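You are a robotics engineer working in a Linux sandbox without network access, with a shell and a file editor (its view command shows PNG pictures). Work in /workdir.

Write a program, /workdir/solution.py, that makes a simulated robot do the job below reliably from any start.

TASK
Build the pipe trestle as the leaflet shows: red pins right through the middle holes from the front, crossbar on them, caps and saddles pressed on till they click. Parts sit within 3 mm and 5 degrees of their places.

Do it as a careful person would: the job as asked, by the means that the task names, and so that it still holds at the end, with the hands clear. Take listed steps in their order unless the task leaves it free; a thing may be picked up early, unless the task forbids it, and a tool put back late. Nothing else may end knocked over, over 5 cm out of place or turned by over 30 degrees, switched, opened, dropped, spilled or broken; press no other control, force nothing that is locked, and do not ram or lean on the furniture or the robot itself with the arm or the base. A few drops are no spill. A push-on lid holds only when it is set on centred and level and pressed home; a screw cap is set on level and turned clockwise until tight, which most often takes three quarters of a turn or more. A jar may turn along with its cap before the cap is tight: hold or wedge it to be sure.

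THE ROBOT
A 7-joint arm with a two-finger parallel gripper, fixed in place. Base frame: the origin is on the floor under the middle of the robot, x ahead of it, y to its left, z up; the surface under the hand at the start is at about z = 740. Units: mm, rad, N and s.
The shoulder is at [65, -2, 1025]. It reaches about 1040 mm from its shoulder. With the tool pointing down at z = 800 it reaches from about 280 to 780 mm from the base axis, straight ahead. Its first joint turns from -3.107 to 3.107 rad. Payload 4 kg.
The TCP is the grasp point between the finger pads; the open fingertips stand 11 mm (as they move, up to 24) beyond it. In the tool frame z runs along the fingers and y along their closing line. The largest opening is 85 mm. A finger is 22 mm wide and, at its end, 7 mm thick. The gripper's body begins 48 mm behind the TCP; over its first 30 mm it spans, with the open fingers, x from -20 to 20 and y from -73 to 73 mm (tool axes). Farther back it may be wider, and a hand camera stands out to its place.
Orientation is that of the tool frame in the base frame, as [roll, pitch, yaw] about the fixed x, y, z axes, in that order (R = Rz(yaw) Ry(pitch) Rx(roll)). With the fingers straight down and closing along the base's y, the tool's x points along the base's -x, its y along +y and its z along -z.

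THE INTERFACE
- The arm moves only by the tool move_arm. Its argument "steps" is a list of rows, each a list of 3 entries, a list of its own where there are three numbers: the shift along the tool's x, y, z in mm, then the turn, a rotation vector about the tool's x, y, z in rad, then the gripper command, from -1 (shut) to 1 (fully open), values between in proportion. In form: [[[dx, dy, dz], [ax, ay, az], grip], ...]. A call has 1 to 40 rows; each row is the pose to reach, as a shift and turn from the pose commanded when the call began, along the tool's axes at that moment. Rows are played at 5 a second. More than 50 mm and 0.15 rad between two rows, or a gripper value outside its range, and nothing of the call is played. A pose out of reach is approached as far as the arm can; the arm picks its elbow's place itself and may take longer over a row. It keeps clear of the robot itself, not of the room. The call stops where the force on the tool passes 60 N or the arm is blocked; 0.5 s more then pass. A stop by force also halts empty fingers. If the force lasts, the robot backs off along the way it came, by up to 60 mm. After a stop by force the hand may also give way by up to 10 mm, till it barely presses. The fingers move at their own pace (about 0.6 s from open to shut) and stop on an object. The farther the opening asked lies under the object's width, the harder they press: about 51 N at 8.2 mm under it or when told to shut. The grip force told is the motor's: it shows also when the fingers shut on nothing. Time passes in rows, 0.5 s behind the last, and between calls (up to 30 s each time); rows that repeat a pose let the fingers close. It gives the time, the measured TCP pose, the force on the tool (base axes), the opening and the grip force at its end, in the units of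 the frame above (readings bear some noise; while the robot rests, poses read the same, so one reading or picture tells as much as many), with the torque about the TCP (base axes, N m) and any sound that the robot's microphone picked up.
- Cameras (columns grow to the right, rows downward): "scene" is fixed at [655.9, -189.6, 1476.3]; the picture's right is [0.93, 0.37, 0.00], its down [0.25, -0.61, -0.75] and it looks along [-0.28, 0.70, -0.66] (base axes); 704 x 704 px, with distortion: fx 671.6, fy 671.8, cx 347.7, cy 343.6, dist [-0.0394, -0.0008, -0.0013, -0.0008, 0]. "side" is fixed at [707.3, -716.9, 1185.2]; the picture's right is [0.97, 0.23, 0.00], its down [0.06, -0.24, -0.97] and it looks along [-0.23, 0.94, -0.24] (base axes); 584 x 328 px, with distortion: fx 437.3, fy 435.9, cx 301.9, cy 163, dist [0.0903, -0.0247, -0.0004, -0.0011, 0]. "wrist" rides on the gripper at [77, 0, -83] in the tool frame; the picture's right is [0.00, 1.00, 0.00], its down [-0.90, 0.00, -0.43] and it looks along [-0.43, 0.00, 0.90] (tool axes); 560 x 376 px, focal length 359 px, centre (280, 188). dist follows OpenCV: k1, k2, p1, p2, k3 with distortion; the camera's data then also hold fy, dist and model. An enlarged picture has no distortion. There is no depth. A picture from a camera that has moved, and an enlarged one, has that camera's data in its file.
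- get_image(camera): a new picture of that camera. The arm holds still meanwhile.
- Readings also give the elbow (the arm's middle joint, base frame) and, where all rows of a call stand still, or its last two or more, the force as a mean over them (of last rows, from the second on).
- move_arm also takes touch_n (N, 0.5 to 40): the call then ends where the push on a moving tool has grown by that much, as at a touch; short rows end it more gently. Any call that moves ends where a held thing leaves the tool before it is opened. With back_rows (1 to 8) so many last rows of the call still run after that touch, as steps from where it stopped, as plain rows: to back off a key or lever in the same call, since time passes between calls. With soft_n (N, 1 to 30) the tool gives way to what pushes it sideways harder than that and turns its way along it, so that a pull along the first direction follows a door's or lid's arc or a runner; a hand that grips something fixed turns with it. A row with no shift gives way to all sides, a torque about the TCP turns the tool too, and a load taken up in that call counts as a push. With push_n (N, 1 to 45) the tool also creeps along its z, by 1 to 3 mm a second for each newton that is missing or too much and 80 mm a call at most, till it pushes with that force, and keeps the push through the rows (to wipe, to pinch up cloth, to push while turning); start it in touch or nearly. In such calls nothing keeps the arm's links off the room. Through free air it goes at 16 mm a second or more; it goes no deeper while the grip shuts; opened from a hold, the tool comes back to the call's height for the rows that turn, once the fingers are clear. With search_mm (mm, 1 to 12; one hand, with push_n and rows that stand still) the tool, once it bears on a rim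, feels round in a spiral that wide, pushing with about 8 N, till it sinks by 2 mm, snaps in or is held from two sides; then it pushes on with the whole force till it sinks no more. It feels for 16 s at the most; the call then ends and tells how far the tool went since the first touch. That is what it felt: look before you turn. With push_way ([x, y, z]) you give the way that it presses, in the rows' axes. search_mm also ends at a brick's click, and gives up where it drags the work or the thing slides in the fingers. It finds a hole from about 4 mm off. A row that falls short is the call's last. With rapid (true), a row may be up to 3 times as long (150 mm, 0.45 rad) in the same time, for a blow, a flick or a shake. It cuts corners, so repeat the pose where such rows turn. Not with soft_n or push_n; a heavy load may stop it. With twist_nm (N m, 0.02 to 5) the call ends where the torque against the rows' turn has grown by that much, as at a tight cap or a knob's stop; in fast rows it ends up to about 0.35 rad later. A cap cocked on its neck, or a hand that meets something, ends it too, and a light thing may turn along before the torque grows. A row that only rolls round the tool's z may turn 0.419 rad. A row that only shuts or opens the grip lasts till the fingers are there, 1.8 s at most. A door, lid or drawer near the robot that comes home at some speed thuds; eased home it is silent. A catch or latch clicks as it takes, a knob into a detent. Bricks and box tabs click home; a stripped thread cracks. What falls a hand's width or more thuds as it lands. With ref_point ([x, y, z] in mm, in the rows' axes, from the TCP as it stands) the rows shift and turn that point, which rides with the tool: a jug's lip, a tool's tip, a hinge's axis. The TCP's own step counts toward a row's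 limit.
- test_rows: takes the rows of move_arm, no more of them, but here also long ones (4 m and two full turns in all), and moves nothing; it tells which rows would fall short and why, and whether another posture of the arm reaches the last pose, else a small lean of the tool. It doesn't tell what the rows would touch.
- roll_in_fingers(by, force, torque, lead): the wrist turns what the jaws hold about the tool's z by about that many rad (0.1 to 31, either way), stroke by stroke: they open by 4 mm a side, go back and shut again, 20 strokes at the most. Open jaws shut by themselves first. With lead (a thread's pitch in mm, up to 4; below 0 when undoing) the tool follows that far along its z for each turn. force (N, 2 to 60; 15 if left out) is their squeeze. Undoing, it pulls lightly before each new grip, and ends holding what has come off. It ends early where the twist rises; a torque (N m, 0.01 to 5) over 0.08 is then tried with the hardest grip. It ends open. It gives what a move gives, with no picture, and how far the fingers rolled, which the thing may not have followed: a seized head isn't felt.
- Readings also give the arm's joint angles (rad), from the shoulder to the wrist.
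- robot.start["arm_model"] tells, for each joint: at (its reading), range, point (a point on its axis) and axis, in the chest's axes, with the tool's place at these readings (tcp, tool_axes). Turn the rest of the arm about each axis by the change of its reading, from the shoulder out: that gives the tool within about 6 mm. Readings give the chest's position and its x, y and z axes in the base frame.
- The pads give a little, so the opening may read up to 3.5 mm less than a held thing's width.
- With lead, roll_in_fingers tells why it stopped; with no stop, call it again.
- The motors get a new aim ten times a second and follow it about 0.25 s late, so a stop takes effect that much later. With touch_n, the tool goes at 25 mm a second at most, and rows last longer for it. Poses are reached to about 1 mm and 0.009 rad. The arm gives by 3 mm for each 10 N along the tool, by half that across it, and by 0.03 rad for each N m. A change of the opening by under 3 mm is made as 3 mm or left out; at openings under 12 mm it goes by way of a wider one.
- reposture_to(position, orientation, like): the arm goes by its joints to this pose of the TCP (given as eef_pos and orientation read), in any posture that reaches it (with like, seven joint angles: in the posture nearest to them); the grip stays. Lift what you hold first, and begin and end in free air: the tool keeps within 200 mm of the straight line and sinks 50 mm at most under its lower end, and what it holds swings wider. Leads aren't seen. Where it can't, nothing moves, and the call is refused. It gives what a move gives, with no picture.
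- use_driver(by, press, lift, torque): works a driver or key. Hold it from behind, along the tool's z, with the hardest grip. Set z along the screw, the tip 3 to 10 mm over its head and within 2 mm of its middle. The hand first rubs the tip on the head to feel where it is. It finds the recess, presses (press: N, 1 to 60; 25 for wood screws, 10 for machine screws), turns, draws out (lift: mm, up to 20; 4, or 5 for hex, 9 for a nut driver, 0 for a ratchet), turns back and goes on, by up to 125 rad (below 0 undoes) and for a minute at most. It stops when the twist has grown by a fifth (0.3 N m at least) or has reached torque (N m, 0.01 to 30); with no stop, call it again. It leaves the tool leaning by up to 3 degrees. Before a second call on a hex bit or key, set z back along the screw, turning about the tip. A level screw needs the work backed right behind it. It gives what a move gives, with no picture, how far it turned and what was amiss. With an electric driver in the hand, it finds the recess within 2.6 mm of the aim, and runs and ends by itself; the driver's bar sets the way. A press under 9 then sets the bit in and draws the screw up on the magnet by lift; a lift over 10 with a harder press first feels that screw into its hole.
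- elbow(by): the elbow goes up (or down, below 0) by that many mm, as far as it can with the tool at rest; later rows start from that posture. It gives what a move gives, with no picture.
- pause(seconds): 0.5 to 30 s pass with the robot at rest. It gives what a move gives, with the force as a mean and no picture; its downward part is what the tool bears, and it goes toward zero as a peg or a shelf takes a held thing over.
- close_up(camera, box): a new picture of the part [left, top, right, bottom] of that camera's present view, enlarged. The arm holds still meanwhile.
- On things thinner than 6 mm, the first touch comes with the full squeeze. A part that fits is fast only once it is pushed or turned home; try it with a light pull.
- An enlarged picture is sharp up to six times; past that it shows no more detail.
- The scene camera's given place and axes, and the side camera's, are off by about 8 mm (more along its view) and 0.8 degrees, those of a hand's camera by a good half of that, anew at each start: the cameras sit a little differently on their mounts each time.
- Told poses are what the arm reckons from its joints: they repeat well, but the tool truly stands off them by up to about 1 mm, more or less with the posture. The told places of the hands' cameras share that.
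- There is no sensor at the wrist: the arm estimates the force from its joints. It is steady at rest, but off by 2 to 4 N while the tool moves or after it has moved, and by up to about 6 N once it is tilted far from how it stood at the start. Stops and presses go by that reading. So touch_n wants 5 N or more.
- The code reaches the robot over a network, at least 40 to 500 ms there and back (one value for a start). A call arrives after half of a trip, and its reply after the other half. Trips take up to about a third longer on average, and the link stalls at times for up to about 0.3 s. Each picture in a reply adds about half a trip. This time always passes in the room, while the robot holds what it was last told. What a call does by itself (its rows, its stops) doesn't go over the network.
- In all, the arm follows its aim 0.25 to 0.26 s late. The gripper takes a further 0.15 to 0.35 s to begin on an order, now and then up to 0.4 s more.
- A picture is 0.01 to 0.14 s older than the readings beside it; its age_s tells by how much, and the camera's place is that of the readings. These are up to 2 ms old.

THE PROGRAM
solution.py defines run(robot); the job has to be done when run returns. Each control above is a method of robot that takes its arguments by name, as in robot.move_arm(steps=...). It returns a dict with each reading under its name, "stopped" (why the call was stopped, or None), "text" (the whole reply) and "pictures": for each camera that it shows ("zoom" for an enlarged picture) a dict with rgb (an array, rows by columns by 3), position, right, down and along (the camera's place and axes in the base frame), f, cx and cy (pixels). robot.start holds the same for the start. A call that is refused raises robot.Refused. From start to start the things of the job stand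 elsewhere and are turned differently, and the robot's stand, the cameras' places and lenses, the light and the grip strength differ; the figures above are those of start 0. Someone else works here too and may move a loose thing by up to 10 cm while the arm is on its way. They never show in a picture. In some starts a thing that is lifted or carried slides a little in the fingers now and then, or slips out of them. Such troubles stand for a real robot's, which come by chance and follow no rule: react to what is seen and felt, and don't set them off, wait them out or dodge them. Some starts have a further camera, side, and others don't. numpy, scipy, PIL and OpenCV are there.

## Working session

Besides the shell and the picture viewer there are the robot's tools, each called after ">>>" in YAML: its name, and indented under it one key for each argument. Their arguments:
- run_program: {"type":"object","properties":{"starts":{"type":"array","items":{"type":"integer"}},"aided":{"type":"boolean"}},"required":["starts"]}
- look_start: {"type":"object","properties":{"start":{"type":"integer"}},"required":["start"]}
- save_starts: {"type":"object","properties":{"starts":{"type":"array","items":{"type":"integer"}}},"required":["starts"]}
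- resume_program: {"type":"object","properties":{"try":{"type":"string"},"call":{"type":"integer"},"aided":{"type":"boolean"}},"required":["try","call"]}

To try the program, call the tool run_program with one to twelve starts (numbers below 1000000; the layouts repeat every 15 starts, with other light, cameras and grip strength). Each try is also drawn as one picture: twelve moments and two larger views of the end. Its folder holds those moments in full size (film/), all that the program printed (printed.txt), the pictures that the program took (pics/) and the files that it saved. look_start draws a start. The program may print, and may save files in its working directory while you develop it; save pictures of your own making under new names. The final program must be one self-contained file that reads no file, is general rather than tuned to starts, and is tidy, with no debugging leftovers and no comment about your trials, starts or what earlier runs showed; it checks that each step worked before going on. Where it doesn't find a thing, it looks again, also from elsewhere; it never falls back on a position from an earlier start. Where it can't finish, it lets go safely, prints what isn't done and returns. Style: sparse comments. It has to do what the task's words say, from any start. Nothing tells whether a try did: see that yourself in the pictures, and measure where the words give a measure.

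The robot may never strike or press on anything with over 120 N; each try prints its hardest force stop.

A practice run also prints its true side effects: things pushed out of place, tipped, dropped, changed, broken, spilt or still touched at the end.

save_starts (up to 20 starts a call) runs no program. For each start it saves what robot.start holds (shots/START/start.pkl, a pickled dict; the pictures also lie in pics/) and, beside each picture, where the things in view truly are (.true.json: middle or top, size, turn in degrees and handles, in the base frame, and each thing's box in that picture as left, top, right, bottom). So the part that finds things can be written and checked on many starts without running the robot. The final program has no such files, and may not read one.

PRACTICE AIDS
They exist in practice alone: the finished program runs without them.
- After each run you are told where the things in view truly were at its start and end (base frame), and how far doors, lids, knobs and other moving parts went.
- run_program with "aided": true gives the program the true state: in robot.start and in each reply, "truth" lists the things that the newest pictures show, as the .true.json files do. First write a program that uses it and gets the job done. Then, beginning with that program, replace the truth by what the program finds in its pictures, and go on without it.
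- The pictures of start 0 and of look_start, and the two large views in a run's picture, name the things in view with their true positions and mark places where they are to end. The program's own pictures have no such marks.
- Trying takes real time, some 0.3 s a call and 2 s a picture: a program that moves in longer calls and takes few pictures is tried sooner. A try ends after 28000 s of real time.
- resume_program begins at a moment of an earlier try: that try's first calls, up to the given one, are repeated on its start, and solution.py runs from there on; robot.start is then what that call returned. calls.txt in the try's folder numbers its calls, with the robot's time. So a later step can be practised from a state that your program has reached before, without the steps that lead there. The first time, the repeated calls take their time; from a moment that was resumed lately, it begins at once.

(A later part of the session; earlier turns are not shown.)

>>> run_program:
  starts: [156,157,158,159,160,161,162,163,164,165,166,167]

```text
start 156: the program ran to its end; ended at 659 s after 323 calls; force stops 0; side effects: none; picture: runs/032_start156/film.png
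truly, at the start (base frame, mm): trestle foot middle [391.0, 511.0, 767.0], turned 131.0 degrees; sleeved crossbar middle [285.0, 441.0, 758.0], turned 128.0 degrees; trestle post middle [599.0, 448.0, 825.0], turned -4.0 degrees; locking pin middle [524.0, 213.0, 755.0], turned -21.0 degrees; trestle post middle [255.0, 373.0, 825.0], turned -114.0 degrees; locking pin middle [580.0, 192.0, 755.0], turned -21.0 degrees; post cap middle [617.0, 290.0, 750.0], turned -35.0 degrees; pipe saddle middle [511.0, 345.0, 755.0], turned -129.0 degrees; post cap middle [731.0, 280.0, 750.0], turned -48.0 degrees; pipe saddle middle [690.0, 362.0, 755.0], turned -70.0 degrees
truly, at the end (base frame, mm): trestle foot middle [391.0, 511.0, 767.0], turned 131.0 degrees; sleeved crossbar middle [391.0, 512.0, 869.0], turned 131.0 degrees; trestle post middle [457.0, 436.0, 837.0], turned 41.0 degrees; locking pin middle [466.0, 443.0, 846.0], turned 131.0 degrees; trestle post middle [325.0, 587.0, 837.0], turned -139.0 degrees; locking pin middle [334.0, 595.0, 846.0], turned 132.0 degrees; post cap middle [457.0, 436.0, 921.0], turned -49.0 degrees; pipe saddle middle [414.0, 484.0, 883.0], turned -48.0 degrees; post cap middle [325.0, 587.0, 921.0], turned -49.0 degrees; pipe saddle middle [367.0, 538.0, 883.0], turned 131.0 degrees
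truly, parts that move: brown sample box lid flap turns from 90 (shut) to 0 (open) degrees: 0 at the start, 0 to 0 on the way, 0 at the end
The trestle is built.

start 157: the program ran to its end; ended at 555 s after 308 calls; force stops 0; side effects: none; picture: runs/032_start157/film.png
truly, at the start (base frame, mm): trestle foot middle [548.0, 97.0, 767.0], turned 67.0 degrees; sleeved crossbar middle [400.0, 275.0, 758.0], turned -86.0 degrees; trestle post middle [363.0, 107.0, 825.0], turned -19.0 degrees; locking pin middle [402.0, -196.0, 755.0], turned -90.0 degrees; trestle post middle [504.0, 296.0, 825.0], turned 148.0 degrees; locking pin middle [402.0, -256.0, 755.0], turned -90.0 degrees; post cap middle [489.0, -240.0, 750.0], turned -118.0 degrees; pipe saddle middle [594.0, -191.0, 755.0], turned -77.0 degrees; post cap middle [471.0, -336.0, 750.0], turned -98.0 degrees; pipe saddle middle [633.0, -321.0, 755.0], turned -97.0 degrees; pin rest middle [399.0, -226.0, 748.0], turned -90.0 degrees; leaflet middle [800.0, -62.0, 873.0], turned -94.0 degrees; nut carton middle [460.0, -495.0, 749.0], turned -3.0 degrees; washer carton middle [570.0, -495.0, 749.0], turned -3.0 degrees
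truly, at the end (base frame, mm): trestle foot middle [548.0, 97.0, 767.0], turned 67.0 degrees; sleeved crossbar middle [548.0, 98.0, 869.0], turned -113.0 degrees; trestle post middle [508.0, 5.0, 837.0], turned -23.0 degrees; locking pin middle [519.0, 1.0, 846.0], turned 66.0 degrees; trestle post middle [588.0, 189.0, 837.0], turned 67.0 degrees; locking pin middle [598.0, 184.0, 846.0], turned 65.0 degrees; post cap middle [508.0, 5.0, 921.0], turned -113.0 degrees; pipe saddle middle [533.0, 65.0, 883.0], turned 66.0 degrees; post cap middle [588.0, 189.0, 921.0], turned -113.0 degrees; pipe saddle middle [562.0, 131.0, 883.0], turned 66.0 degrees
truly, parts that move: brown sample box lid flap turns from 90 (shut) to 0 (open) degrees: 0 at the start, 0 to 0 on the way, 0 at the end; brown sample box left lid wing turns from 90 (shut) to 0 (open) degrees: 0 at the start, 0 to 0 on the way, 0 at the end; brown sample box lid turns from 90 (shut) to 0 (open) degrees: 0 at the start, 0 to 0 on the way, 0 at the end; brown sample box right lid wing turns from 90 (shut) to 0 (open) degrees: 0 at the start, 0 to 0 on the way, 0 at the end
right post: the post slipped out of the fingers
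The trestle is built.

start 158: the program ran to its end; ended at 535 s after 295 calls; force stops 0; side effects: none; picture: runs/032_start158/film.png
truly, at the start (base frame, mm): trestle foot middle [443.0, 298.0, 767.0], turned 6.0 degrees; sleeved crossbar middle [228.0, 413.0, 758.0], turned -150.0 degrees; trestle post middle [357.0, 552.0, 825.0], turned 101.0 degrees; locking pin middle [474.0, 68.0, 755.0], turned -48.0 degrees; trestle post middle [186.0, 507.0, 825.0], turned -174.0 degrees; locking pin middle [515.0, 23.0, 755.0], turned -48.0 degrees; post cap middle [583.0, 152.0, 750.0], turned 86.0 degrees; pipe saddle middle [688.0, 267.0, 755.0], turned -46.0 degrees; post cap middle [639.0, 236.0, 750.0], turned -19.0 degrees; pipe saddle middle [746.0, 238.0, 755.0], turned -30.0 degrees; pin rest middle [492.0, 43.0, 748.0], turned -48.0 degrees; leaflet middle [649.0, 559.0, 873.0], turned -59.0 degrees
truly, at the end (base frame, mm): trestle foot middle [443.0, 298.0, 767.0], turned 6.0 degrees; sleeved crossbar middle [443.0, 298.0, 869.0], turned -174.0 degrees; trestle post middle [343.0, 288.0, 837.0], turned 6.0 degrees; locking pin middle [345.0, 276.0, 846.0], turned 5.0 degrees; trestle post middle [542.0, 309.0, 837.0], turned 96.0 degrees; locking pin middle [544.0, 297.0, 846.0], turned 6.0 degrees; post cap middle [343.0, 288.0, 921.0], turned 96.0 degrees; pipe saddle middle [408.0, 295.0, 883.0], turned 6.0 degrees; post cap middle [542.0, 309.0, 921.0], turned -84.0 degrees; pipe saddle middle [479.0, 302.0, 883.0], turned 6.0 degrees; pin rest middle [492.0, 43.0, 748.0], turned -48.0 degrees
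truly, parts that move: brown sample box lid flap turns from 90 (shut) to 0 (open) degrees: 0 at the start, 0 to 0 on the way, 0 at the end; brown sample box left lid wing turns from 90 (shut) to 0 (open) degrees: 0 at the start, 0 to 0 on the way, 0 at the end; brown sample box right lid wing turns from 90 (shut) to 0 (open) degrees: 0 at the start, 0 to 0 on the way, 0 at the end
right pin: the pin slipped out of the fingers
crossbar: the crossbar slipped out of the fingers
The trestle is built.

start 159: the program ran to its end; ended at 623 s after 287 calls; force stops 0; side effects: none; picture: runs/032_start159/film.png
truly, at the start (base frame, mm): trestle foot middle [393.0, 294.0, 767.0], turned 14.0 degrees; sleeved crossbar middle [175.0, 486.0, 758.0], turned 10.0 degrees; trestle post middle [67.0, 594.0, 825.0], turned 74.0 degrees; locking pin middle [509.0, 115.0, 755.0], turned -54.0 degrees; trestle post middle [568.0, 408.0, 825.0], turned 155.0 degrees; locking pin middle [545.0, 67.0, 755.0], turned -54.0 degrees; post cap middle [592.0, 257.0, 750.0], turned -46.0 degrees; pipe saddle middle [687.0, 323.0, 755.0], turned -56.0 degrees; post cap middle [671.0, 227.0, 750.0], turned -10.0 degrees; pipe saddle middle [764.0, 271.0, 755.0], turned -32.0 degrees; pin rest middle [524.0, 89.0, 748.0], turned -54.0 degrees; nut carton middle [746.0, -25.0, 749.0], turned 42.0 degrees; washer carton middle [824.0, 53.0, 749.0], turned 42.0 degrees; brown sample box lid flap middle [841.0, -77.0, 741.0], turned to 0.0 degrees (shut 90.0, open 0.0)
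truly, at the end (base frame, mm): trestle foot middle [393.0, 294.0, 767.0], turned 14.0 degrees; sleeved crossbar middle [393.0, 294.0, 869.0], turned 14.0 degrees; trestle post middle [490.0, 318.0, 837.0], turned 14.0 degrees; locking pin middle [299.0, 259.0, 846.0], turned 13.0 degrees; trestle post middle [296.0, 271.0, 837.0], turned 104.0 degrees; locking pin middle [493.0, 306.0, 846.0], turned -167.0 degrees; post cap middle [296.0, 271.0, 921.0], turned 14.0 degrees; pipe saddle middle [358.0, 286.0, 883.0], turned 14.0 degrees; post cap middle [490.0, 318.0, 921.0], turned -76.0 degrees; pipe saddle middle [428.0, 303.0, 883.0], turned 13.0 degrees; pin rest middle [525.0, 89.0, 748.0], turned -54.0 degrees
truly, parts that move: brown sample box lid flap turns from 90 (shut) to 0 (open) degrees: 0 at the start, 0 to 0 on the way, 0 at the end; brown sample box lid turns from 90 (shut) to 0 (open) degrees: 0 at the start, 0 to 0 on the way, 0 at the end; brown sample box right lid wing turns from 90 (shut) to 0 (open) degrees: 0 at the start, 0 to 0 on the way, 0 at the end
right pin: the pin slipped out of the fingers
The trestle is built.

start 160: the program ran to its end; ended at 532 s after 274 calls; force stops 0; side effects: none; picture: runs/032_start160/film.png
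truly, at the start (base frame, mm): trestle foot middle [512.0, -19.0, 767.0], turned -90.0 degrees; sleeved crossbar middle [359.0, -70.0, 758.0], turned 118.0 degrees; trestle post middle [568.0, 202.0, 825.0], turned -13.0 degrees; locking pin middle [415.0, -251.0, 755.0], turned -102.0 degrees; trestle post middle [612.0, 270.0, 825.0], turned 151.0 degrees; locking pin middle [403.0, -309.0, 755.0], turned -102.0 degrees; post cap middle [513.0, -293.0, 750.0], turned 118.0 degrees; pipe saddle middle [543.0, -217.0, 755.0], turned -66.0 degrees; post cap middle [459.0, -387.0, 750.0], turned -104.0 degrees; pipe saddle middle [700.0, -355.0, 755.0], turned 34.0 degrees; pin rest middle [406.0, -279.0, 748.0], turned -102.0 degrees; nut carton middle [460.0, -545.0, 749.0], turned -3.0 degrees; washer carton middle [570.0, -545.0, 749.0], turned -3.0 degrees
truly, at the end (base frame, mm): trestle foot middle [513.0, -19.0, 767.0], turned -90.0 degrees; sleeved crossbar middle [513.0, -18.0, 869.0], turned 90.0 degrees; trestle post middle [513.0, 81.0, 837.0], turned -90.0 degrees; locking pin middle [502.0, 81.0, 846.0], turned -91.0 degrees; trestle post middle [512.0, -119.0, 837.0], turned 90.0 degrees; locking pin middle [500.0, -118.0, 846.0], turned -91.0 degrees; post cap middle [513.0, 81.0, 921.0], turned 179.0 degrees; pipe saddle middle [513.0, 18.0, 883.0], turned 89.0 degrees; post cap middle [512.0, -119.0, 921.0], turned 0.0 degrees; pipe saddle middle [513.0, -54.0, 883.0], turned 90.0 degrees; leaflet middle [751.0, -63.0, 873.0], turned -97.0 degrees; pin rest middle [406.0, -280.0, 748.0], turned -102.0 degrees
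truly, parts that move: brown sample box lid flap turns from 90 (shut) to 0 (open) degrees: 0 at the start, 0 to 0 on the way, 0 at the end; brown sample box left lid wing turns from 90 (shut) to 0 (open) degrees: 0 at the start, 0 to 0 on the way, 0 at the end; brown sample box lid turns from 90 (shut) to 0 (open) degrees: 0 at the start, 0 to 0 on the way, 0 at the end; brown sample box right lid wing turns from 90 (shut) to 0 (open) degrees: 0 at the start, 0 to 0 on the way, 0 at the end
The trestle is built.

start 161: the program ran to its end; ended at 520 s after 274 calls; force stops 0; side effects: none; picture: runs/032_start161/film.png
truly, at the start (base frame, mm): trestle foot middle [487.0, 280.0, 767.0], turned 49.0 degrees; sleeved crossbar middle [298.0, 337.0, 758.0], turned -114.0 degrees; trestle post middle [326.0, 583.0, 825.0], turned -135.0 degrees; locking pin middle [501.0, 81.0, 755.0], turned -22.0 degrees; trestle post middle [213.0, 646.0, 825.0], turned -114.0 degrees; locking pin middle [557.0, 58.0, 755.0], turned -22.0 degrees; post cap middle [579.0, 230.0, 750.0], turned 26.0 degrees; pipe saddle middle [685.0, 230.0, 755.0], turned 36.0 degrees; post cap middle [630.0, 10.0, 750.0], turned -71.0 degrees; pipe saddle middle [764.0, 164.0, 755.0], turned -33.0 degrees; pin rest middle [528.0, 66.0, 748.0], turned -22.0 degrees
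truly, at the end (base frame, mm): trestle foot middle [487.0, 280.0, 767.0], turned 49.0 degrees; sleeved crossbar middle [487.0, 281.0, 869.0], turned -131.0 degrees; trestle post middle [421.0, 205.0, 837.0], turned -131.0 degrees; locking pin middle [430.0, 198.0, 846.0], turned 50.0 degrees; trestle post middle [552.0, 356.0, 837.0], turned -131.0 degrees; locking pin middle [562.0, 348.0, 846.0], turned 48.0 degrees; post cap middle [421.0, 205.0, 921.0], turned 49.0 degrees; pipe saddle middle [463.0, 254.0, 883.0], turned 49.0 degrees; post cap middle [552.0, 356.0, 921.0], turned -41.0 degrees; pipe saddle middle [510.0, 308.0, 883.0], turned 50.0 degrees; pin rest middle [529.0, 66.0, 748.0], turned -22.0 degrees; leaflet middle [650.0, 508.0, 873.0], turned -45.0 degrees
truly, parts that move: brown sample box lid flap turns from 90 (shut) to 0 (open) degrees: 0 at the start, 0 to 0 on the way, 0 at the end; brown sample box left lid wing turns from 90 (shut) to 0 (open) degrees: 0 at the start, 0 to 0 on the way, 0 at the end
The trestle is built.

start 162: the program ran to its end; ended at 598 s after 282 calls; force stops 0; side effects: none; picture: runs/032_start162/film.png
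truly, at the start (base frame, mm): trestle foot middle [471.0, 344.0, 767.0], turned 46.0 degrees; sleeved crossbar middle [241.0, 511.0, 758.0], turned -149.0 degrees; trestle post middle [167.0, 743.0, 825.0], turned 169.0 degrees; locking pin middle [496.0, 189.0, 755.0], turned -52.0 degrees; trestle post middle [381.0, 611.0, 825.0], turned -133.0 degrees; locking pin middle [533.0, 142.0, 755.0], turned -52.0 degrees; post cap middle [586.0, 256.0, 750.0], turned -167.0 degrees; pipe saddle middle [667.0, 352.0, 755.0], turned -78.0 degrees; post cap middle [607.0, 120.0, 750.0], turned -50.0 degrees; pipe saddle middle [719.0, 293.0, 755.0], turned -30.0 degrees
truly, at the end (base frame, mm): trestle foot middle [471.0, 345.0, 767.0], turned 46.0 degrees; sleeved crossbar middle [472.0, 345.0, 869.0], turned -134.0 degrees; trestle post middle [541.0, 416.0, 837.0], turned 136.0 degrees; locking pin middle [410.0, 265.0, 846.0], turned 45.0 degrees; trestle post middle [401.0, 273.0, 837.0], turned -134.0 degrees; locking pin middle [550.0, 408.0, 846.0], turned 45.0 degrees; post cap middle [401.0, 273.0, 921.0], turned -134.0 degrees; pipe saddle middle [446.0, 320.0, 883.0], turned -134.0 degrees; post cap middle [541.0, 416.0, 921.0], turned 46.0 degrees; pipe saddle middle [496.0, 371.0, 883.0], turned 46.0 degrees; pin rest middle [512.0, 163.0, 748.0], turned -52.0 degrees
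truly, parts that move: brown sample box lid flap turns from 90 (shut) to 0 (open) degrees: 0 at the start, 0 to 0 on the way, 0 at the end; brown sample box left lid wing turns from 90 (shut) to 0 (open) degrees: 0 at the start, 0 to 0 on the way, 0 at the end; brown sample box lid turns from 90 (shut) to 0 (open) degrees: 0 at the start, 0 to 0 on the way, 0 at the end; brown sample box right lid wing turns from 90 (shut) to 0 (open) degrees: 0 at the start, 0 to 0 on the way, 0 at the end
The trestle is built.

start 163: the program ran to its end; ended at 1549 s after 750 calls; force stops 0; side effects: none; picture: runs/032_start163/film.png
truly, at the start (base frame, mm): trestle foot middle [364.0, 304.0, 767.0], turned 131.0 degrees; sleeved crossbar middle [140.0, 507.0, 758.0], turned -52.0 degrees; trestle post middle [303.0, 495.0, 825.0], turned -112.0 degrees; locking pin middle [532.0, 128.0, 755.0], turned -46.0 degrees; trestle post middle [314.0, 639.0, 825.0], turned 123.0 degrees; locking pin middle [573.0, 84.0, 755.0], turned -46.0 degrees; post cap middle [488.0, 314.0, 750.0], turned -68.0 degrees; pipe saddle middle [574.0, 304.0, 755.0], turned -44.0 degrees; post cap middle [597.0, 215.0, 750.0], turned -66.0 degrees; pipe saddle middle [684.0, 211.0, 755.0], turned -9.0 degrees; pin rest middle [550.0, 104.0, 748.0], turned -46.0 degrees
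truly, at the end (base frame, mm): trestle foot middle [354.0, 292.0, 767.0], turned 126.0 degrees; sleeved crossbar middle [140.0, 507.0, 758.0], turned -52.0 degrees; trestle post middle [412.0, 211.0, 837.0], turned -144.0 degrees; locking pin middle [449.0, 419.0, 749.0], turned -42.0 degrees; trestle post middle [296.0, 374.0, 837.0], turned 126.0 degrees; locking pin middle [630.0, -115.0, 749.0], turned -101.0 degrees; post cap middle [488.0, 314.0, 750.0], turned -68.0 degrees; pipe saddle middle [574.0, 304.0, 755.0], turned -44.0 degrees; post cap middle [597.0, 215.0, 750.0], turned -66.0 degrees; pipe saddle middle [684.0, 211.0, 755.0], turned -9.0 degrees; leaflet middle [615.0, 530.0, 873.0], turned -41.0 degrees; pin rest middle [549.0, 105.0, 748.0], turned -45.0 degrees
truly, parts that move: brown sample box lid flap turns from 90 (shut) to 0 (open) degrees: 0 at the start, 0 to 0 on the way, 0 at the end; brown sample box left lid wing turns from 90 (shut) to 0 (open) degrees: 0 at the start, 0 to 0 on the way, 0 at the end; brown sample box lid turns from 90 (shut) to 0 (open) degrees: 0 at the start, 0 to 0 on the way, 0 at the end; brown sample box right lid wing turns from 90 (shut) to 0 (open) degrees: 0 at the start, 0 to 0 on the way, 0 at the end
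left pin: the pin does not go in
left pin: the pin does not go in
left pin: the pin does not go in
left pin: the pin could not be gripped
left pin: the pin does not go in
left pin: the pin does not go in
Stopped: the left pin could not be fitted. Not done: left pin, right pin, crossbar, left cap, right cap, left saddle, right saddle

start 164: the program ran to its end; ended at 638 s after 281 calls; force stops 0; side effects: none; picture: runs/032_start164/film.png
truly, at the start (base frame, mm): trestle foot middle [482.0, -4.0, 767.0], turned 84.0 degrees; sleeved crossbar middle [352.0, 208.0, 758.0], turned -104.0 degrees; trestle post middle [584.0, -154.0, 825.0], turned 88.0 degrees; locking pin middle [363.0, -282.0, 755.0], turned -84.0 degrees; trestle post middle [602.0, -40.0, 825.0], turned -133.0 degrees; locking pin middle [368.0, -342.0, 755.0], turned -84.0 degrees; post cap middle [518.0, -252.0, 750.0], turned -102.0 degrees; pipe saddle middle [589.0, -265.0, 755.0], turned -116.0 degrees; post cap middle [500.0, -368.0, 750.0], turned -92.0 degrees; pipe saddle middle [676.0, -367.0, 755.0], turned -157.0 degrees; leaflet middle [793.0, -29.0, 873.0], turned -107.0 degrees
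truly, at the end (base frame, mm): trestle foot middle [482.0, -4.0, 767.0], turned 84.0 degrees; sleeved crossbar middle [482.0, -4.0, 869.0], turned -96.0 degrees; trestle post middle [471.0, -104.0, 837.0], turned 84.0 degrees; locking pin middle [483.0, -105.0, 846.0], turned 84.0 degrees; trestle post middle [492.0, 95.0, 837.0], turned -96.0 degrees; locking pin middle [504.0, 94.0, 846.0], turned 84.0 degrees; post cap middle [471.0, -104.0, 921.0], turned -96.0 degrees; pipe saddle middle [478.0, -40.0, 883.0], turned 84.0 degrees; post cap middle [492.0, 95.0, 921.0], turned -96.0 degrees; pipe saddle middle [485.0, 32.0, 883.0], turned -96.0 degrees; leaflet middle [793.0, -29.0, 873.0], turned -107.0 degrees
truly, parts that move: brown sample box lid flap turns from 90 (shut) to 0 (open) degrees: 0 at the start, 0 to 0 on the way, 0 at the end; brown sample box left lid wing turns from 90 (shut) to 0 (open) degrees: 0 at the start, 0 to 0 on the way, 0 at the end; brown sample box lid turns from 90 (shut) to 0 (open) degrees: 0 at the start, 0 to 0 on the way, 0 at the end; brown sample box right lid wing turns from 90 (shut) to 0 (open) degrees: 0 at the start, 0 to 0 on the way, 0 at the end
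The trestle is built.

start 165: the program ran to its end; ended at 566 s after 301 calls; force stops 0; side effects: none; picture: runs/032_start165/film.png
truly, at the start (base frame, mm): trestle foot middle [503.0, 413.0, 767.0], turned -131.0 degrees; sleeved crossbar middle [372.0, 602.0, 758.0], turned -73.0 degrees; trestle post middle [349.0, 409.0, 825.0], turned -137.0 degrees; locking pin middle [552.0, 274.0, 755.0], turned -59.0 degrees; trestle post middle [191.0, 669.0, 825.0], turned -108.0 degrees; locking pin middle [582.0, 223.0, 755.0], turned -59.0 degrees; post cap middle [592.0, 366.0, 750.0], turned -29.0 degrees; pipe saddle middle [667.0, 394.0, 755.0], turned -46.0 degrees; post cap middle [674.0, 313.0, 750.0], turned 116.0 degrees; pipe saddle middle [756.0, 399.0, 755.0], turned -146.0 degrees
truly, at the end (base frame, mm): trestle foot middle [503.0, 413.0, 767.0], turned -131.0 degrees; sleeved crossbar middle [504.0, 414.0, 869.0], turned -131.0 degrees; trestle post middle [569.0, 489.0, 837.0], turned -131.0 degrees; locking pin middle [560.0, 497.0, 846.0], turned -132.0 degrees; trestle post middle [438.0, 338.0, 837.0], turned -131.0 degrees; locking pin middle [429.0, 345.0, 846.0], turned -130.0 degrees; post cap middle [569.0, 489.0, 921.0], turned -41.0 degrees; pipe saddle middle [528.0, 440.0, 883.0], turned -132.0 degrees; post cap middle [438.0, 338.0, 921.0], turned 139.0 degrees; pipe saddle middle [480.0, 386.0, 883.0], turned -131.0 degrees; pin rest middle [564.0, 248.0, 748.0], turned -58.0 degrees
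truly, parts that move: brown sample box lid flap turns from 90 (shut) to 0 (open) degrees: 0 at the start, 0 to 0 on the way, 0 at the end; brown sample box left lid wing turns from 90 (shut) to 0 (open) degrees: 0 at the start, 0 to 0 on the way, 0 at the end; brown sample box lid turns from 90 (shut) to 0 (open) degrees: 0 at the start, 0 to 0 on the way, 0 at the end; brown sample box right lid wing turns from 90 (shut) to 0 (open) degrees: 0 at the start, 0 to 0 on the way, 0 at the end
The trestle is built.

start 166: the program ran to its end; ended at 636 s after 313 calls; force stops 0; side effects: none; picture: runs/032_start166/film.png
truly, at the start (base frame, mm): trestle foot middle [368.0, 491.0, 767.0], turned 138.0 degrees; sleeved crossbar middle [106.0, 583.0, 758.0], turned -40.0 degrees; trestle post middle [275.0, 399.0, 825.0], turned -101.0 degrees; locking pin middle [427.0, 222.0, 755.0], turned -65.0 degrees; trestle post middle [269.0, 714.0, 825.0], turned -109.0 degrees; locking pin middle [453.0, 167.0, 755.0], turned -65.0 degrees; post cap middle [549.0, 282.0, 750.0], turned -109.0 degrees; pipe saddle middle [592.0, 421.0, 755.0], turned -64.0 degrees; post cap middle [577.0, 216.0, 750.0], turned -47.0 degrees; pipe saddle middle [685.0, 434.0, 755.0], turned -74.0 degrees; pin rest middle [437.0, 193.0, 748.0], turned -65.0 degrees; nut carton middle [711.0, 81.0, 749.0], turned 42.0 degrees; washer carton middle [788.0, 159.0, 749.0], turned 42.0 degrees; brown sample box lid flap middle [806.0, 29.0, 741.0], turned to 0.0 degrees (shut 90.0, open 0.0)
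truly, at the end (base frame, mm): trestle foot middle [368.0, 491.0, 767.0], turned 138.0 degrees; sleeved crossbar middle [367.0, 491.0, 869.0], turned -42.0 degrees; trestle post middle [442.0, 424.0, 837.0], turned -132.0 degrees; locking pin middle [450.0, 433.0, 846.0], turned 138.0 degrees; trestle post middle [294.0, 558.0, 837.0], turned -132.0 degrees; locking pin middle [301.0, 567.0, 846.0], turned 138.0 degrees; post cap middle [294.0, 558.0, 921.0], turned -42.0 degrees; pipe saddle middle [394.0, 467.0, 883.0], turned -42.0 degrees; post cap middle [442.0, 424.0, 921.0], turned -42.0 degrees; pipe saddle middle [340.0, 515.0, 883.0], turned -42.0 degrees; pin rest middle [437.0, 193.0, 748.0], turned -65.0 degrees
truly, parts that move: brown sample box lid flap turns from 90 (shut) to 0 (open) degrees: 0 at the start, 0 to 0 on the way, 0 at the end; brown sample box lid turns from 90 (shut) to 0 (open) degrees: 0 at the start, 0 to 0 on the way, 0 at the end; brown sample box left lid wing turns from 90 (shut) to 0 (open) degrees: 0 at the start, 0 to 0 on the way, 0 at the end; brown sample box right lid wing turns from 90 (shut) to 0 (open) degrees: 0 at the start, 0 to 0 on the way, 0 at the end
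left cap: the cap could not be gripped
The trestle is built.

start 167: the program ran to its end; ended at 781 s after 355 calls; force stops 0; side effects: none; picture: runs/032_start167/film.png
truly, at the start (base frame, mm): trestle foot middle [509.0, 475.0, 767.0], turned 133.0 degrees; sleeved crossbar middle [214.0, 430.0, 758.0], turned -53.0 degrees; trestle post middle [345.0, 511.0, 825.0], turned -67.0 degrees; locking pin middle [565.0, 180.0, 755.0], turned 161.0 degrees; trestle post middle [388.0, 241.0, 825.0], turned 133.0 degrees; locking pin middle [624.0, 152.0, 755.0], turned -47.0 degrees; post cap middle [692.0, 208.0, 750.0], turned -52.0 degrees; pipe saddle middle [712.0, 345.0, 755.0], turned -33.0 degrees; post cap middle [711.0, 123.0, 750.0], turned -10.0 degrees; pipe saddle middle [784.0, 283.0, 755.0], turned -64.0 degrees; pin rest middle [601.0, 172.0, 748.0], turned -47.0 degrees
truly, at the end (base frame, mm): trestle foot middle [508.0, 475.0, 767.0], turned 133.0 degrees; sleeved crossbar middle [508.0, 474.0, 869.0], turned -47.0 degrees; trestle post middle [440.0, 548.0, 837.0], turned -47.0 degrees; locking pin middle [584.0, 410.0, 846.0], turned 134.0 degrees; trestle post middle [576.0, 401.0, 837.0], turned 133.0 degrees; locking pin middle [449.0, 556.0, 846.0], turned 133.0 degrees; post cap middle [576.0, 401.0, 921.0], turned -47.0 degrees; pipe saddle middle [532.0, 448.0, 883.0], turned 133.0 degrees; post cap middle [440.0, 548.0, 921.0], turned 43.0 degrees; pipe saddle middle [484.0, 501.0, 883.0], turned -47.0 degrees
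truly, parts that move: brown sample box lid flap turns from 90 (shut) to 0 (open) degrees: 0 at the start, 0 to 0 on the way, 0 at the end; brown sample box lid turns from 90 (shut) to 0 (open) degrees: 0 at the start, 0 to 0 on the way, 0 at the end; brown sample box right lid wing turns from 90 (shut) to 0 (open) degrees: 0 at the start, 0 to 0 on the way, 0 at the end
right pin: the pin is not where it was
right saddle: the saddle is not where it was
The trestle is built.
```

```bash
cd /workdir && grep -v "  mv " runs/032_start163/log.txt | cut -c1-230 | head -110
```

```text
[3] search foot 0.63/1.00/127 0.42/0.64/43 0.42/0.66/47 0.35/0.36/-21 best foot (363.4 298.9 758.6) yaw 131.2 tilt 0.0 sc 1.00 ev 128
[24] views 10
[24] search foot 0.63/0.84/352 0.49/0.61/146 0.47/0.60/132 0.39/0.39/-47 best foot (366.6 305.6 780.3) yaw 131.0 tilt 0.0 sc 0.84 ev 353
[24] fit#1 foot (366.7 304.8 767.0) yaw 131.2 tilt 0.0 sc 0.47 ev 25 
[24] search leaflet 0.63/0.56/21 best leaflet (608.5 517.6 872.5) yaw -40.0 tilt 60.0 sc 0.56 ev 21
[40] views 7
[40] mount 10 [-4.1   2.86 13.5 ] [ 0.46  0.64 -0.09] foot (363.9 304.3 767.0) yaw 131.3 tilt 0.0 sc 0.89 ev 911
[40] search crossbar 0.71/0.73/261 0.32/0.31/-77 0.30/0.32/-175 0.30/0.47/10 0.30/0.35/-34 0.29/0.31/-131 best crossbar (140.3 507.2 758.0) yaw 127.6 tilt 0.0 sc 0.73 ev 262
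[40] search post 0.69/0.77/253 0.68/0.77/172 0.42/0.31/-62 0.35/0.31/-56 0.31/0.21/-122 0.28/0.19/-157 best post (303.4 495.0 825.0) yaw 68.1 tilt 0.0 sc 0.77 ev 254
[40] search pin 0.65/0.86/79 0.63/0.81/73 0.53/0.86/80 0.52/0.80/68 0.48/0.28/-36 0.48/0.41/-4 best pin (574.2 84.8 755.0) yaw -45.1 tilt 0.0 sc 0.86 ev 81
[40] search saddle 0.76/0.90/176 0.74/0.87/152 0.41/0.43/-6 0.39/0.16/-131 0.37/0.46/2 0.37/0.18/-118 best saddle (574.2 304.3 755.5) yaw 136.2 tilt 0.0 sc 0.90 ev 176
[40] search cap 0.46/0.93/156 0.45/0.92/136 0.32/0.39/-8 0.30/0.57/11 0.29/0.42/-5 0.29/0.16/-41 best cap (487.9 313.8 750.5) yaw 22.4 tilt 0.0 sc 0.93 ev 156
[40] mount 17 [-4.18  2.74 13.37] [ 0.4   0.65 -0.09] foot (363.9 304.3 767.0) yaw 131.3 tilt 0.0 sc 0.89 ev 1149
[40] thing foot (363.9 304.3 767.0) yaw 131.3 tilt 0.0 sc 0.89 ev 1149
[40] thing leaflet (604.1 516.4 872.5) yaw -40.7 tilt 60.0 sc 0.98 ev 160
[40] thing crossbar (140.0 507.2 758.0) yaw 127.7 tilt 0.0 sc 0.74 ev 684
[40] thing post (303.5 495.1 825.0) yaw 67.5 tilt 0.0 sc 0.79 ev 553
[40] thing post (314.5 639.3 825.0) yaw 33.6 tilt 0.0 sc 0.75 ev 185
[40] thing pin (574.2 84.8 755.0) yaw -45.1 tilt 0.0 sc 0.86 ev 81
[40] thing pin (532.5 128.6 755.0) yaw -46.0 tilt 0.0 sc 0.81 ev 73
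[40] thing saddle (574.2 304.3 755.5) yaw 136.2 tilt 0.0 sc 0.90 ev 176
[40] thing saddle (684.5 211.3 755.5) yaw 170.7 tilt 0.0 sc 0.87 ev 152
[40] thing cap (487.9 313.8 750.5) yaw 22.4 tilt 0.0 sc 0.93 ev 156
[40] thing cap (597.2 215.6 750.5) yaw 24.3 tilt 0.0 sc 0.92 ev 137
[40] plan left post cost 6.03 rests 0 direct True w 30 [  0.   0. 140.] lean 0.00 side 0.00
[44] fit#2 post (303.8 495.2 825.0) yaw 68.3 tilt 0.0 sc 1.00 ev 86 
[44] fit#3 post (303.8 495.2 825.0) yaw 68.3 tilt 0.0 sc 1.00 ev 86 
[48] fit#4 post (303.9 495.1 825.0) yaw 68.4 tilt 0.0 sc 0.96 ev 73 
[48] fit#5 post (303.9 495.1 825.0) yaw 68.5 tilt 0.0 sc 0.97 ev 74 
[53] fit#6 foot (363.7 304.4 767.0) yaw 131.3 tilt 0.0 sc 0.92 ev 33 
[55] fit#7 post (429.2 229.3 919.0) yaw 41.3 tilt 0.2 sc 0.82 ev 62 
[55] hold sunk post shift [0.03 0.07 0.01] turn [0. 0. 0.] sc 0.82 ev 62
[55] hold swung post shift [ 0.34  0.12 -0.33] turn [0. 0. 0.] sc 0.80 ev 57
[55] hold swung post shift [0.35 0.23 9.51] turn [0. 0. 0.] sc 0.45 ev 0
[55] hold swung post shift [ 0.83  0.31 21.78] turn [0. 0. 0.] sc 0.47 ev 4
[55] hold swung post shift [-1.85  0.66 29.61] turn [0. 0. 0.] sc 0.49 ev 8
[55] hold swung post shift [ 0.31  0.12 -0.44] turn [ 0.   -0.08  0.  ] sc 0.83 ev 62
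[55] hold swung post shift [-0.12  0.14  8.79] turn [ 0.   -1.15  0.  ] sc 0.47 ev 4
[55] hold swung post shift [ 0.73  0.32 20.73] turn [-0.   -1.04 -0.  ] sc 0.46 ev 2
[55] hold swung post shift [-1.71  0.56 30.73] turn [0.   1.05 0.  ] sc 0.50 ev 9
[55] hold swung post shift [ 3.38 -0.03  0.43] turn [0.  2.2 0. ] sc 0.57 ev 20
[55] hold swung post shift [3.79 0.17 9.8 ] turn [0.   3.35 0.  ] sc 0.38 ev -15
[55] hold swung post shift [ 4.69 -0.02 19.91] turn [0.   3.06 0.  ] sc 0.35 ev -21
[55] hold swung post shift [ 2.61  0.33 29.07] turn [ 0.    3.36 -0.  ] sc 0.44 ev -1
[55] hold swung post shift [-1.79 -0.03  0.05] turn [-0.   -2.23  0.  ] sc 0.62 ev 27
[55] hold swung post shift [-2.91 -0.08  9.29] turn [-0.   -2.79 -0.  ] sc 0.43 ev -5
[55] hold swung post shift [-0.94  0.3  24.76] turn [-0.   -3.14  0.  ] sc 0.52 ev 14
[55] hold swung post shift [-2.76  0.02 30.26] turn [-0.   -2.79  0.  ] sc 0.49 ev 7
[55] hold swung post shift [6.75 0.03 0.22] turn [ 0.    8.68 -0.  ] sc 0.42 ev -4
[55] hold swung post shift [ 8.28 -0.03 10.11] turn [ 0.   8.4 -0. ] sc 0.34 ev -23
[55] hold swung post shift [ 9.18  0.07 21.14] turn [0.  7.2 0. ] sc 0.32 ev -28
[55] hold swung post shift [ 9.71  0.1  29.62] turn [0.   7.47 0.  ] sc 0.33 ev -24
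[55] hold swung post shift [-9.44 -0.03 -1.12] turn [-0.   -7.14  0.  ] sc 0.46 ev 1
[55] hold swung post shift [-10.56   0.15   8.48] turn [ 0.   -9.17 -0.  ] sc 0.32 ev -25
[55] hold swung post shift [-6.22 -0.18 23.94] turn [-0.   -7.58  0.  ] sc 0.33 ev -22
[55] hold swung post shift [-11.26   0.15  26.86] turn [-0.   -9.03 -0.  ] sc 0.36 ev -15
[55] hold swung post shift [14.73 -0.06 -0.78] turn [ 0.   14.87 -0.  ] sc 0.29 ev -27
[55] hold swung post shift [14.68 -0.07  8.94] turn [ 0.   15.64  0.  ] sc 0.37 ev -17
[55] hold swung post shift [18.11 -0.13 18.65] turn [ 0.   14.72 -0.  ] sc 0.29 ev -35
[55] hold swung post shift [18.27  0.51 26.98] turn [ 0.   14.26  0.  ] sc 0.32 ev -28
[55] hold swung post shift [-13.86  -0.01  -0.9 ] turn [ -0.   -14.34  -0.  ] sc 0.31 ev -17
[55] hold swung post shift [-16.1   -0.21   6.6 ] turn [ -0.  -14.7   0. ] sc 0.27 ev -30
[55] hold swung post shift [-13.42   0.06  22.05] turn [ -0.   -13.58  -0.  ] sc 0.39 ev -9
[55] hold swung post shift [-20.66   0.03  27.24] turn [ -0.   -14.83   0.  ] sc 0.31 ev -18
[55] hold chosen post shift [0.03 0.07 0.01] turn [0. 0. 0.] sc 0.31 ev -18
[58] left left post -0.21 [-0.35 -0.19  0.21] F [-0.3  1.  -0.8]
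[62] fit#8 post (430.2 229.2 836.9) yaw 131.2 tilt 0.1 sc 1.00 ev 79 
[62] !! misfit left post short -0.11 aside 0.45 askew 0.16 score 1.00 clicked False
[62] plan right post cost 22.51 rests 0 direct True w 30 [  0.   0. 140.] lean 7.50 side 0.00
[65] fit#9 post (314.3 638.6 825.0) yaw 33.1 tilt 0.0 sc 0.98 ev 85 
[65] fit#10 post (314.3 638.6 825.0) yaw 33.1 tilt 0.0 sc 0.98 ev 85 
[69] fit#11 post (314.7 638.5 825.0) yaw 33.0 tilt 0.0 sc 0.93 ev 96 
[69] fit#12 post (314.7 638.5 825.0) yaw 33.0 tilt 0.0 sc 0.92 ev 94 
[74] fit#13 foot (363.3 304.3 767.0) yaw 131.3 tilt 0.0 sc 0.83 ev 35 
[76] fit#14 post (298.0 379.7 919.5) yaw 41.2 tilt 0.2 sc 0.82 ev 57 
[76] hold sunk post shift [ 0.07  0.32 -0.  ] turn [0. 0. 0.] sc 0.82 ev 57
[76] hold swung post shift [ 0.15  0.3  -0.09] turn [0. 0. 0.] sc 0.81 ev 56
[76] hold swung post shift [-5.6   0.42 13.34] turn [0. 0. 0.] sc 0.46 ev 2
[76] hold swung post shift [-5.63  0.43 13.41] turn [0. 0. 0.] sc 0.46 ev 1
[76] hold swung post shift [-7.3   0.35 28.62] turn [0. 0. 0.] sc 0.37 ev -14
[76] hold swung post shift [ 0.16  0.3  -0.08] turn [-0.    0.01  0.  ] sc 0.81 ev 56
[76] hold swung post shift [-5.94  0.41 14.74] turn [-0.    0.88  0.  ] sc 0.49 ev 7
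[76] hold swung post shift [-1.76  0.01 21.47] turn [-0.    0.19  0.  ] sc 0.42 ev -5
[76] hold swung post shift [-7.48  0.43 27.7 ] turn [-0.   -0.83  0.  ] sc 0.43 ev -2
[76] hold swung post shift [-1.79  0.34 -0.12] turn [ 0.   -2.37 -0.  ] sc 0.71 ev 39
[76] hold swung post shift [-4.74  0.36  9.05] turn [ 0.   -3.61 -0.  ] sc 0.34 ev -20
[76] hold swung post shift [-3.65 -0.44 21.92] turn [ 0.   -2.18 -0.  ] sc 0.49 ev 6
[76] hold swung post shift [-7.61  0.44 27.88] turn [-0.  -0.8  0. ] sc 0.43 ev -3
[76] hold swung post shift [3.07 0.34 0.46] turn [-0.    3.16  0.  ] sc 0.54 ev 13
[76] hold swung post shift [ 2.84 -0.07 10.84] turn [-0.    3.17  0.  ] sc 0.33 ev -25
[76] hold swung post shift [ 0.98  0.16 22.61] turn [-0.    4.13  0.  ] sc 0.31 ev -27
[76] hold swung post shift [-2.07 -0.32 28.04] turn [-0.    3.34 -0.  ] sc 0.40 ev -9
[76] hold swung post shift [-8.7   0.28 -2.01] turn [ 0.   -6.96 -0.  ] sc 0.46 ev 1
[76] hold swung post shift [-9.32 -0.48  6.14] turn [ 0.  -8.7  0. ] sc 0.29 ev -25
[76] hold swung post shift [-10.71  -0.13  17.7 ] turn [ 0.   -8.18 -0.  ] sc 0.27 ev -27
[76] hold swung post shift [-18.6   -0.54  27.21] turn [ 0.   -8.22 -0.  ] sc 0.25 ev -26
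[76] hold swung post shift [11.03  0.33  0.84] turn [-0.    6.67 -0.  ] sc 0.47 ev 3
[76] hold swung post shift [ 6.62  0.94 10.83] turn [-0.    7.68 -0.  ] sc 0.39 ev -13
[76] hold swung post shift [11.7  -0.16 20.35] turn [-0.    7.88  0.  ] sc 0.31 ev -29
[76] hold swung post shift [ 7.23  1.   35.2 ] turn [-0.   10.13  0.  ] sc 0.24 ev -47
[76] hold swung post shift [-17.43  -0.    -8.14] turn [  0.   -14.24  -0.  ] sc 0.39 ev -6
[76] hold swung post shift [-17.72  -0.22   6.9 ] turn [ -0.   -13.55  -0.  ] sc 0.26 ev -28
[76] hold swung post shift [-17.93  -0.23  15.72] turn [  0.   -13.31   0.  ] sc 0.24 ev -29
[76] hold swung post shift [-25.34  -0.59  23.31] turn [  0.   -14.42  -0.  ] sc 0.24 ev -26
[76] hold swung post shift [13.22  0.28  0.45] turn [ 0.   14.33 -0.  ] sc 0.32 ev -21
[76] hold swung post shift [14.24  0.05 11.16] turn [-0.   14.26 -0.  ] sc 0.33 ev -26
[76] hold swung post shift [16.36 -0.16 20.59] turn [-0.   13.83  0.  ] sc 0.24 ev -44
[76] hold swung post shift [19.8   0.87 33.48] turn [-0.   14.58 -0.  ] sc 0.30 ev -34
[76] hold chosen post shift [ 0.07  0.32 -0.  ] turn [0. 0. 0.] sc 0.30 ev -34
[78] left right post -0.39 [-0.68 -0.36  0.39] F [ 1.1 -1.2  5.5]
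```

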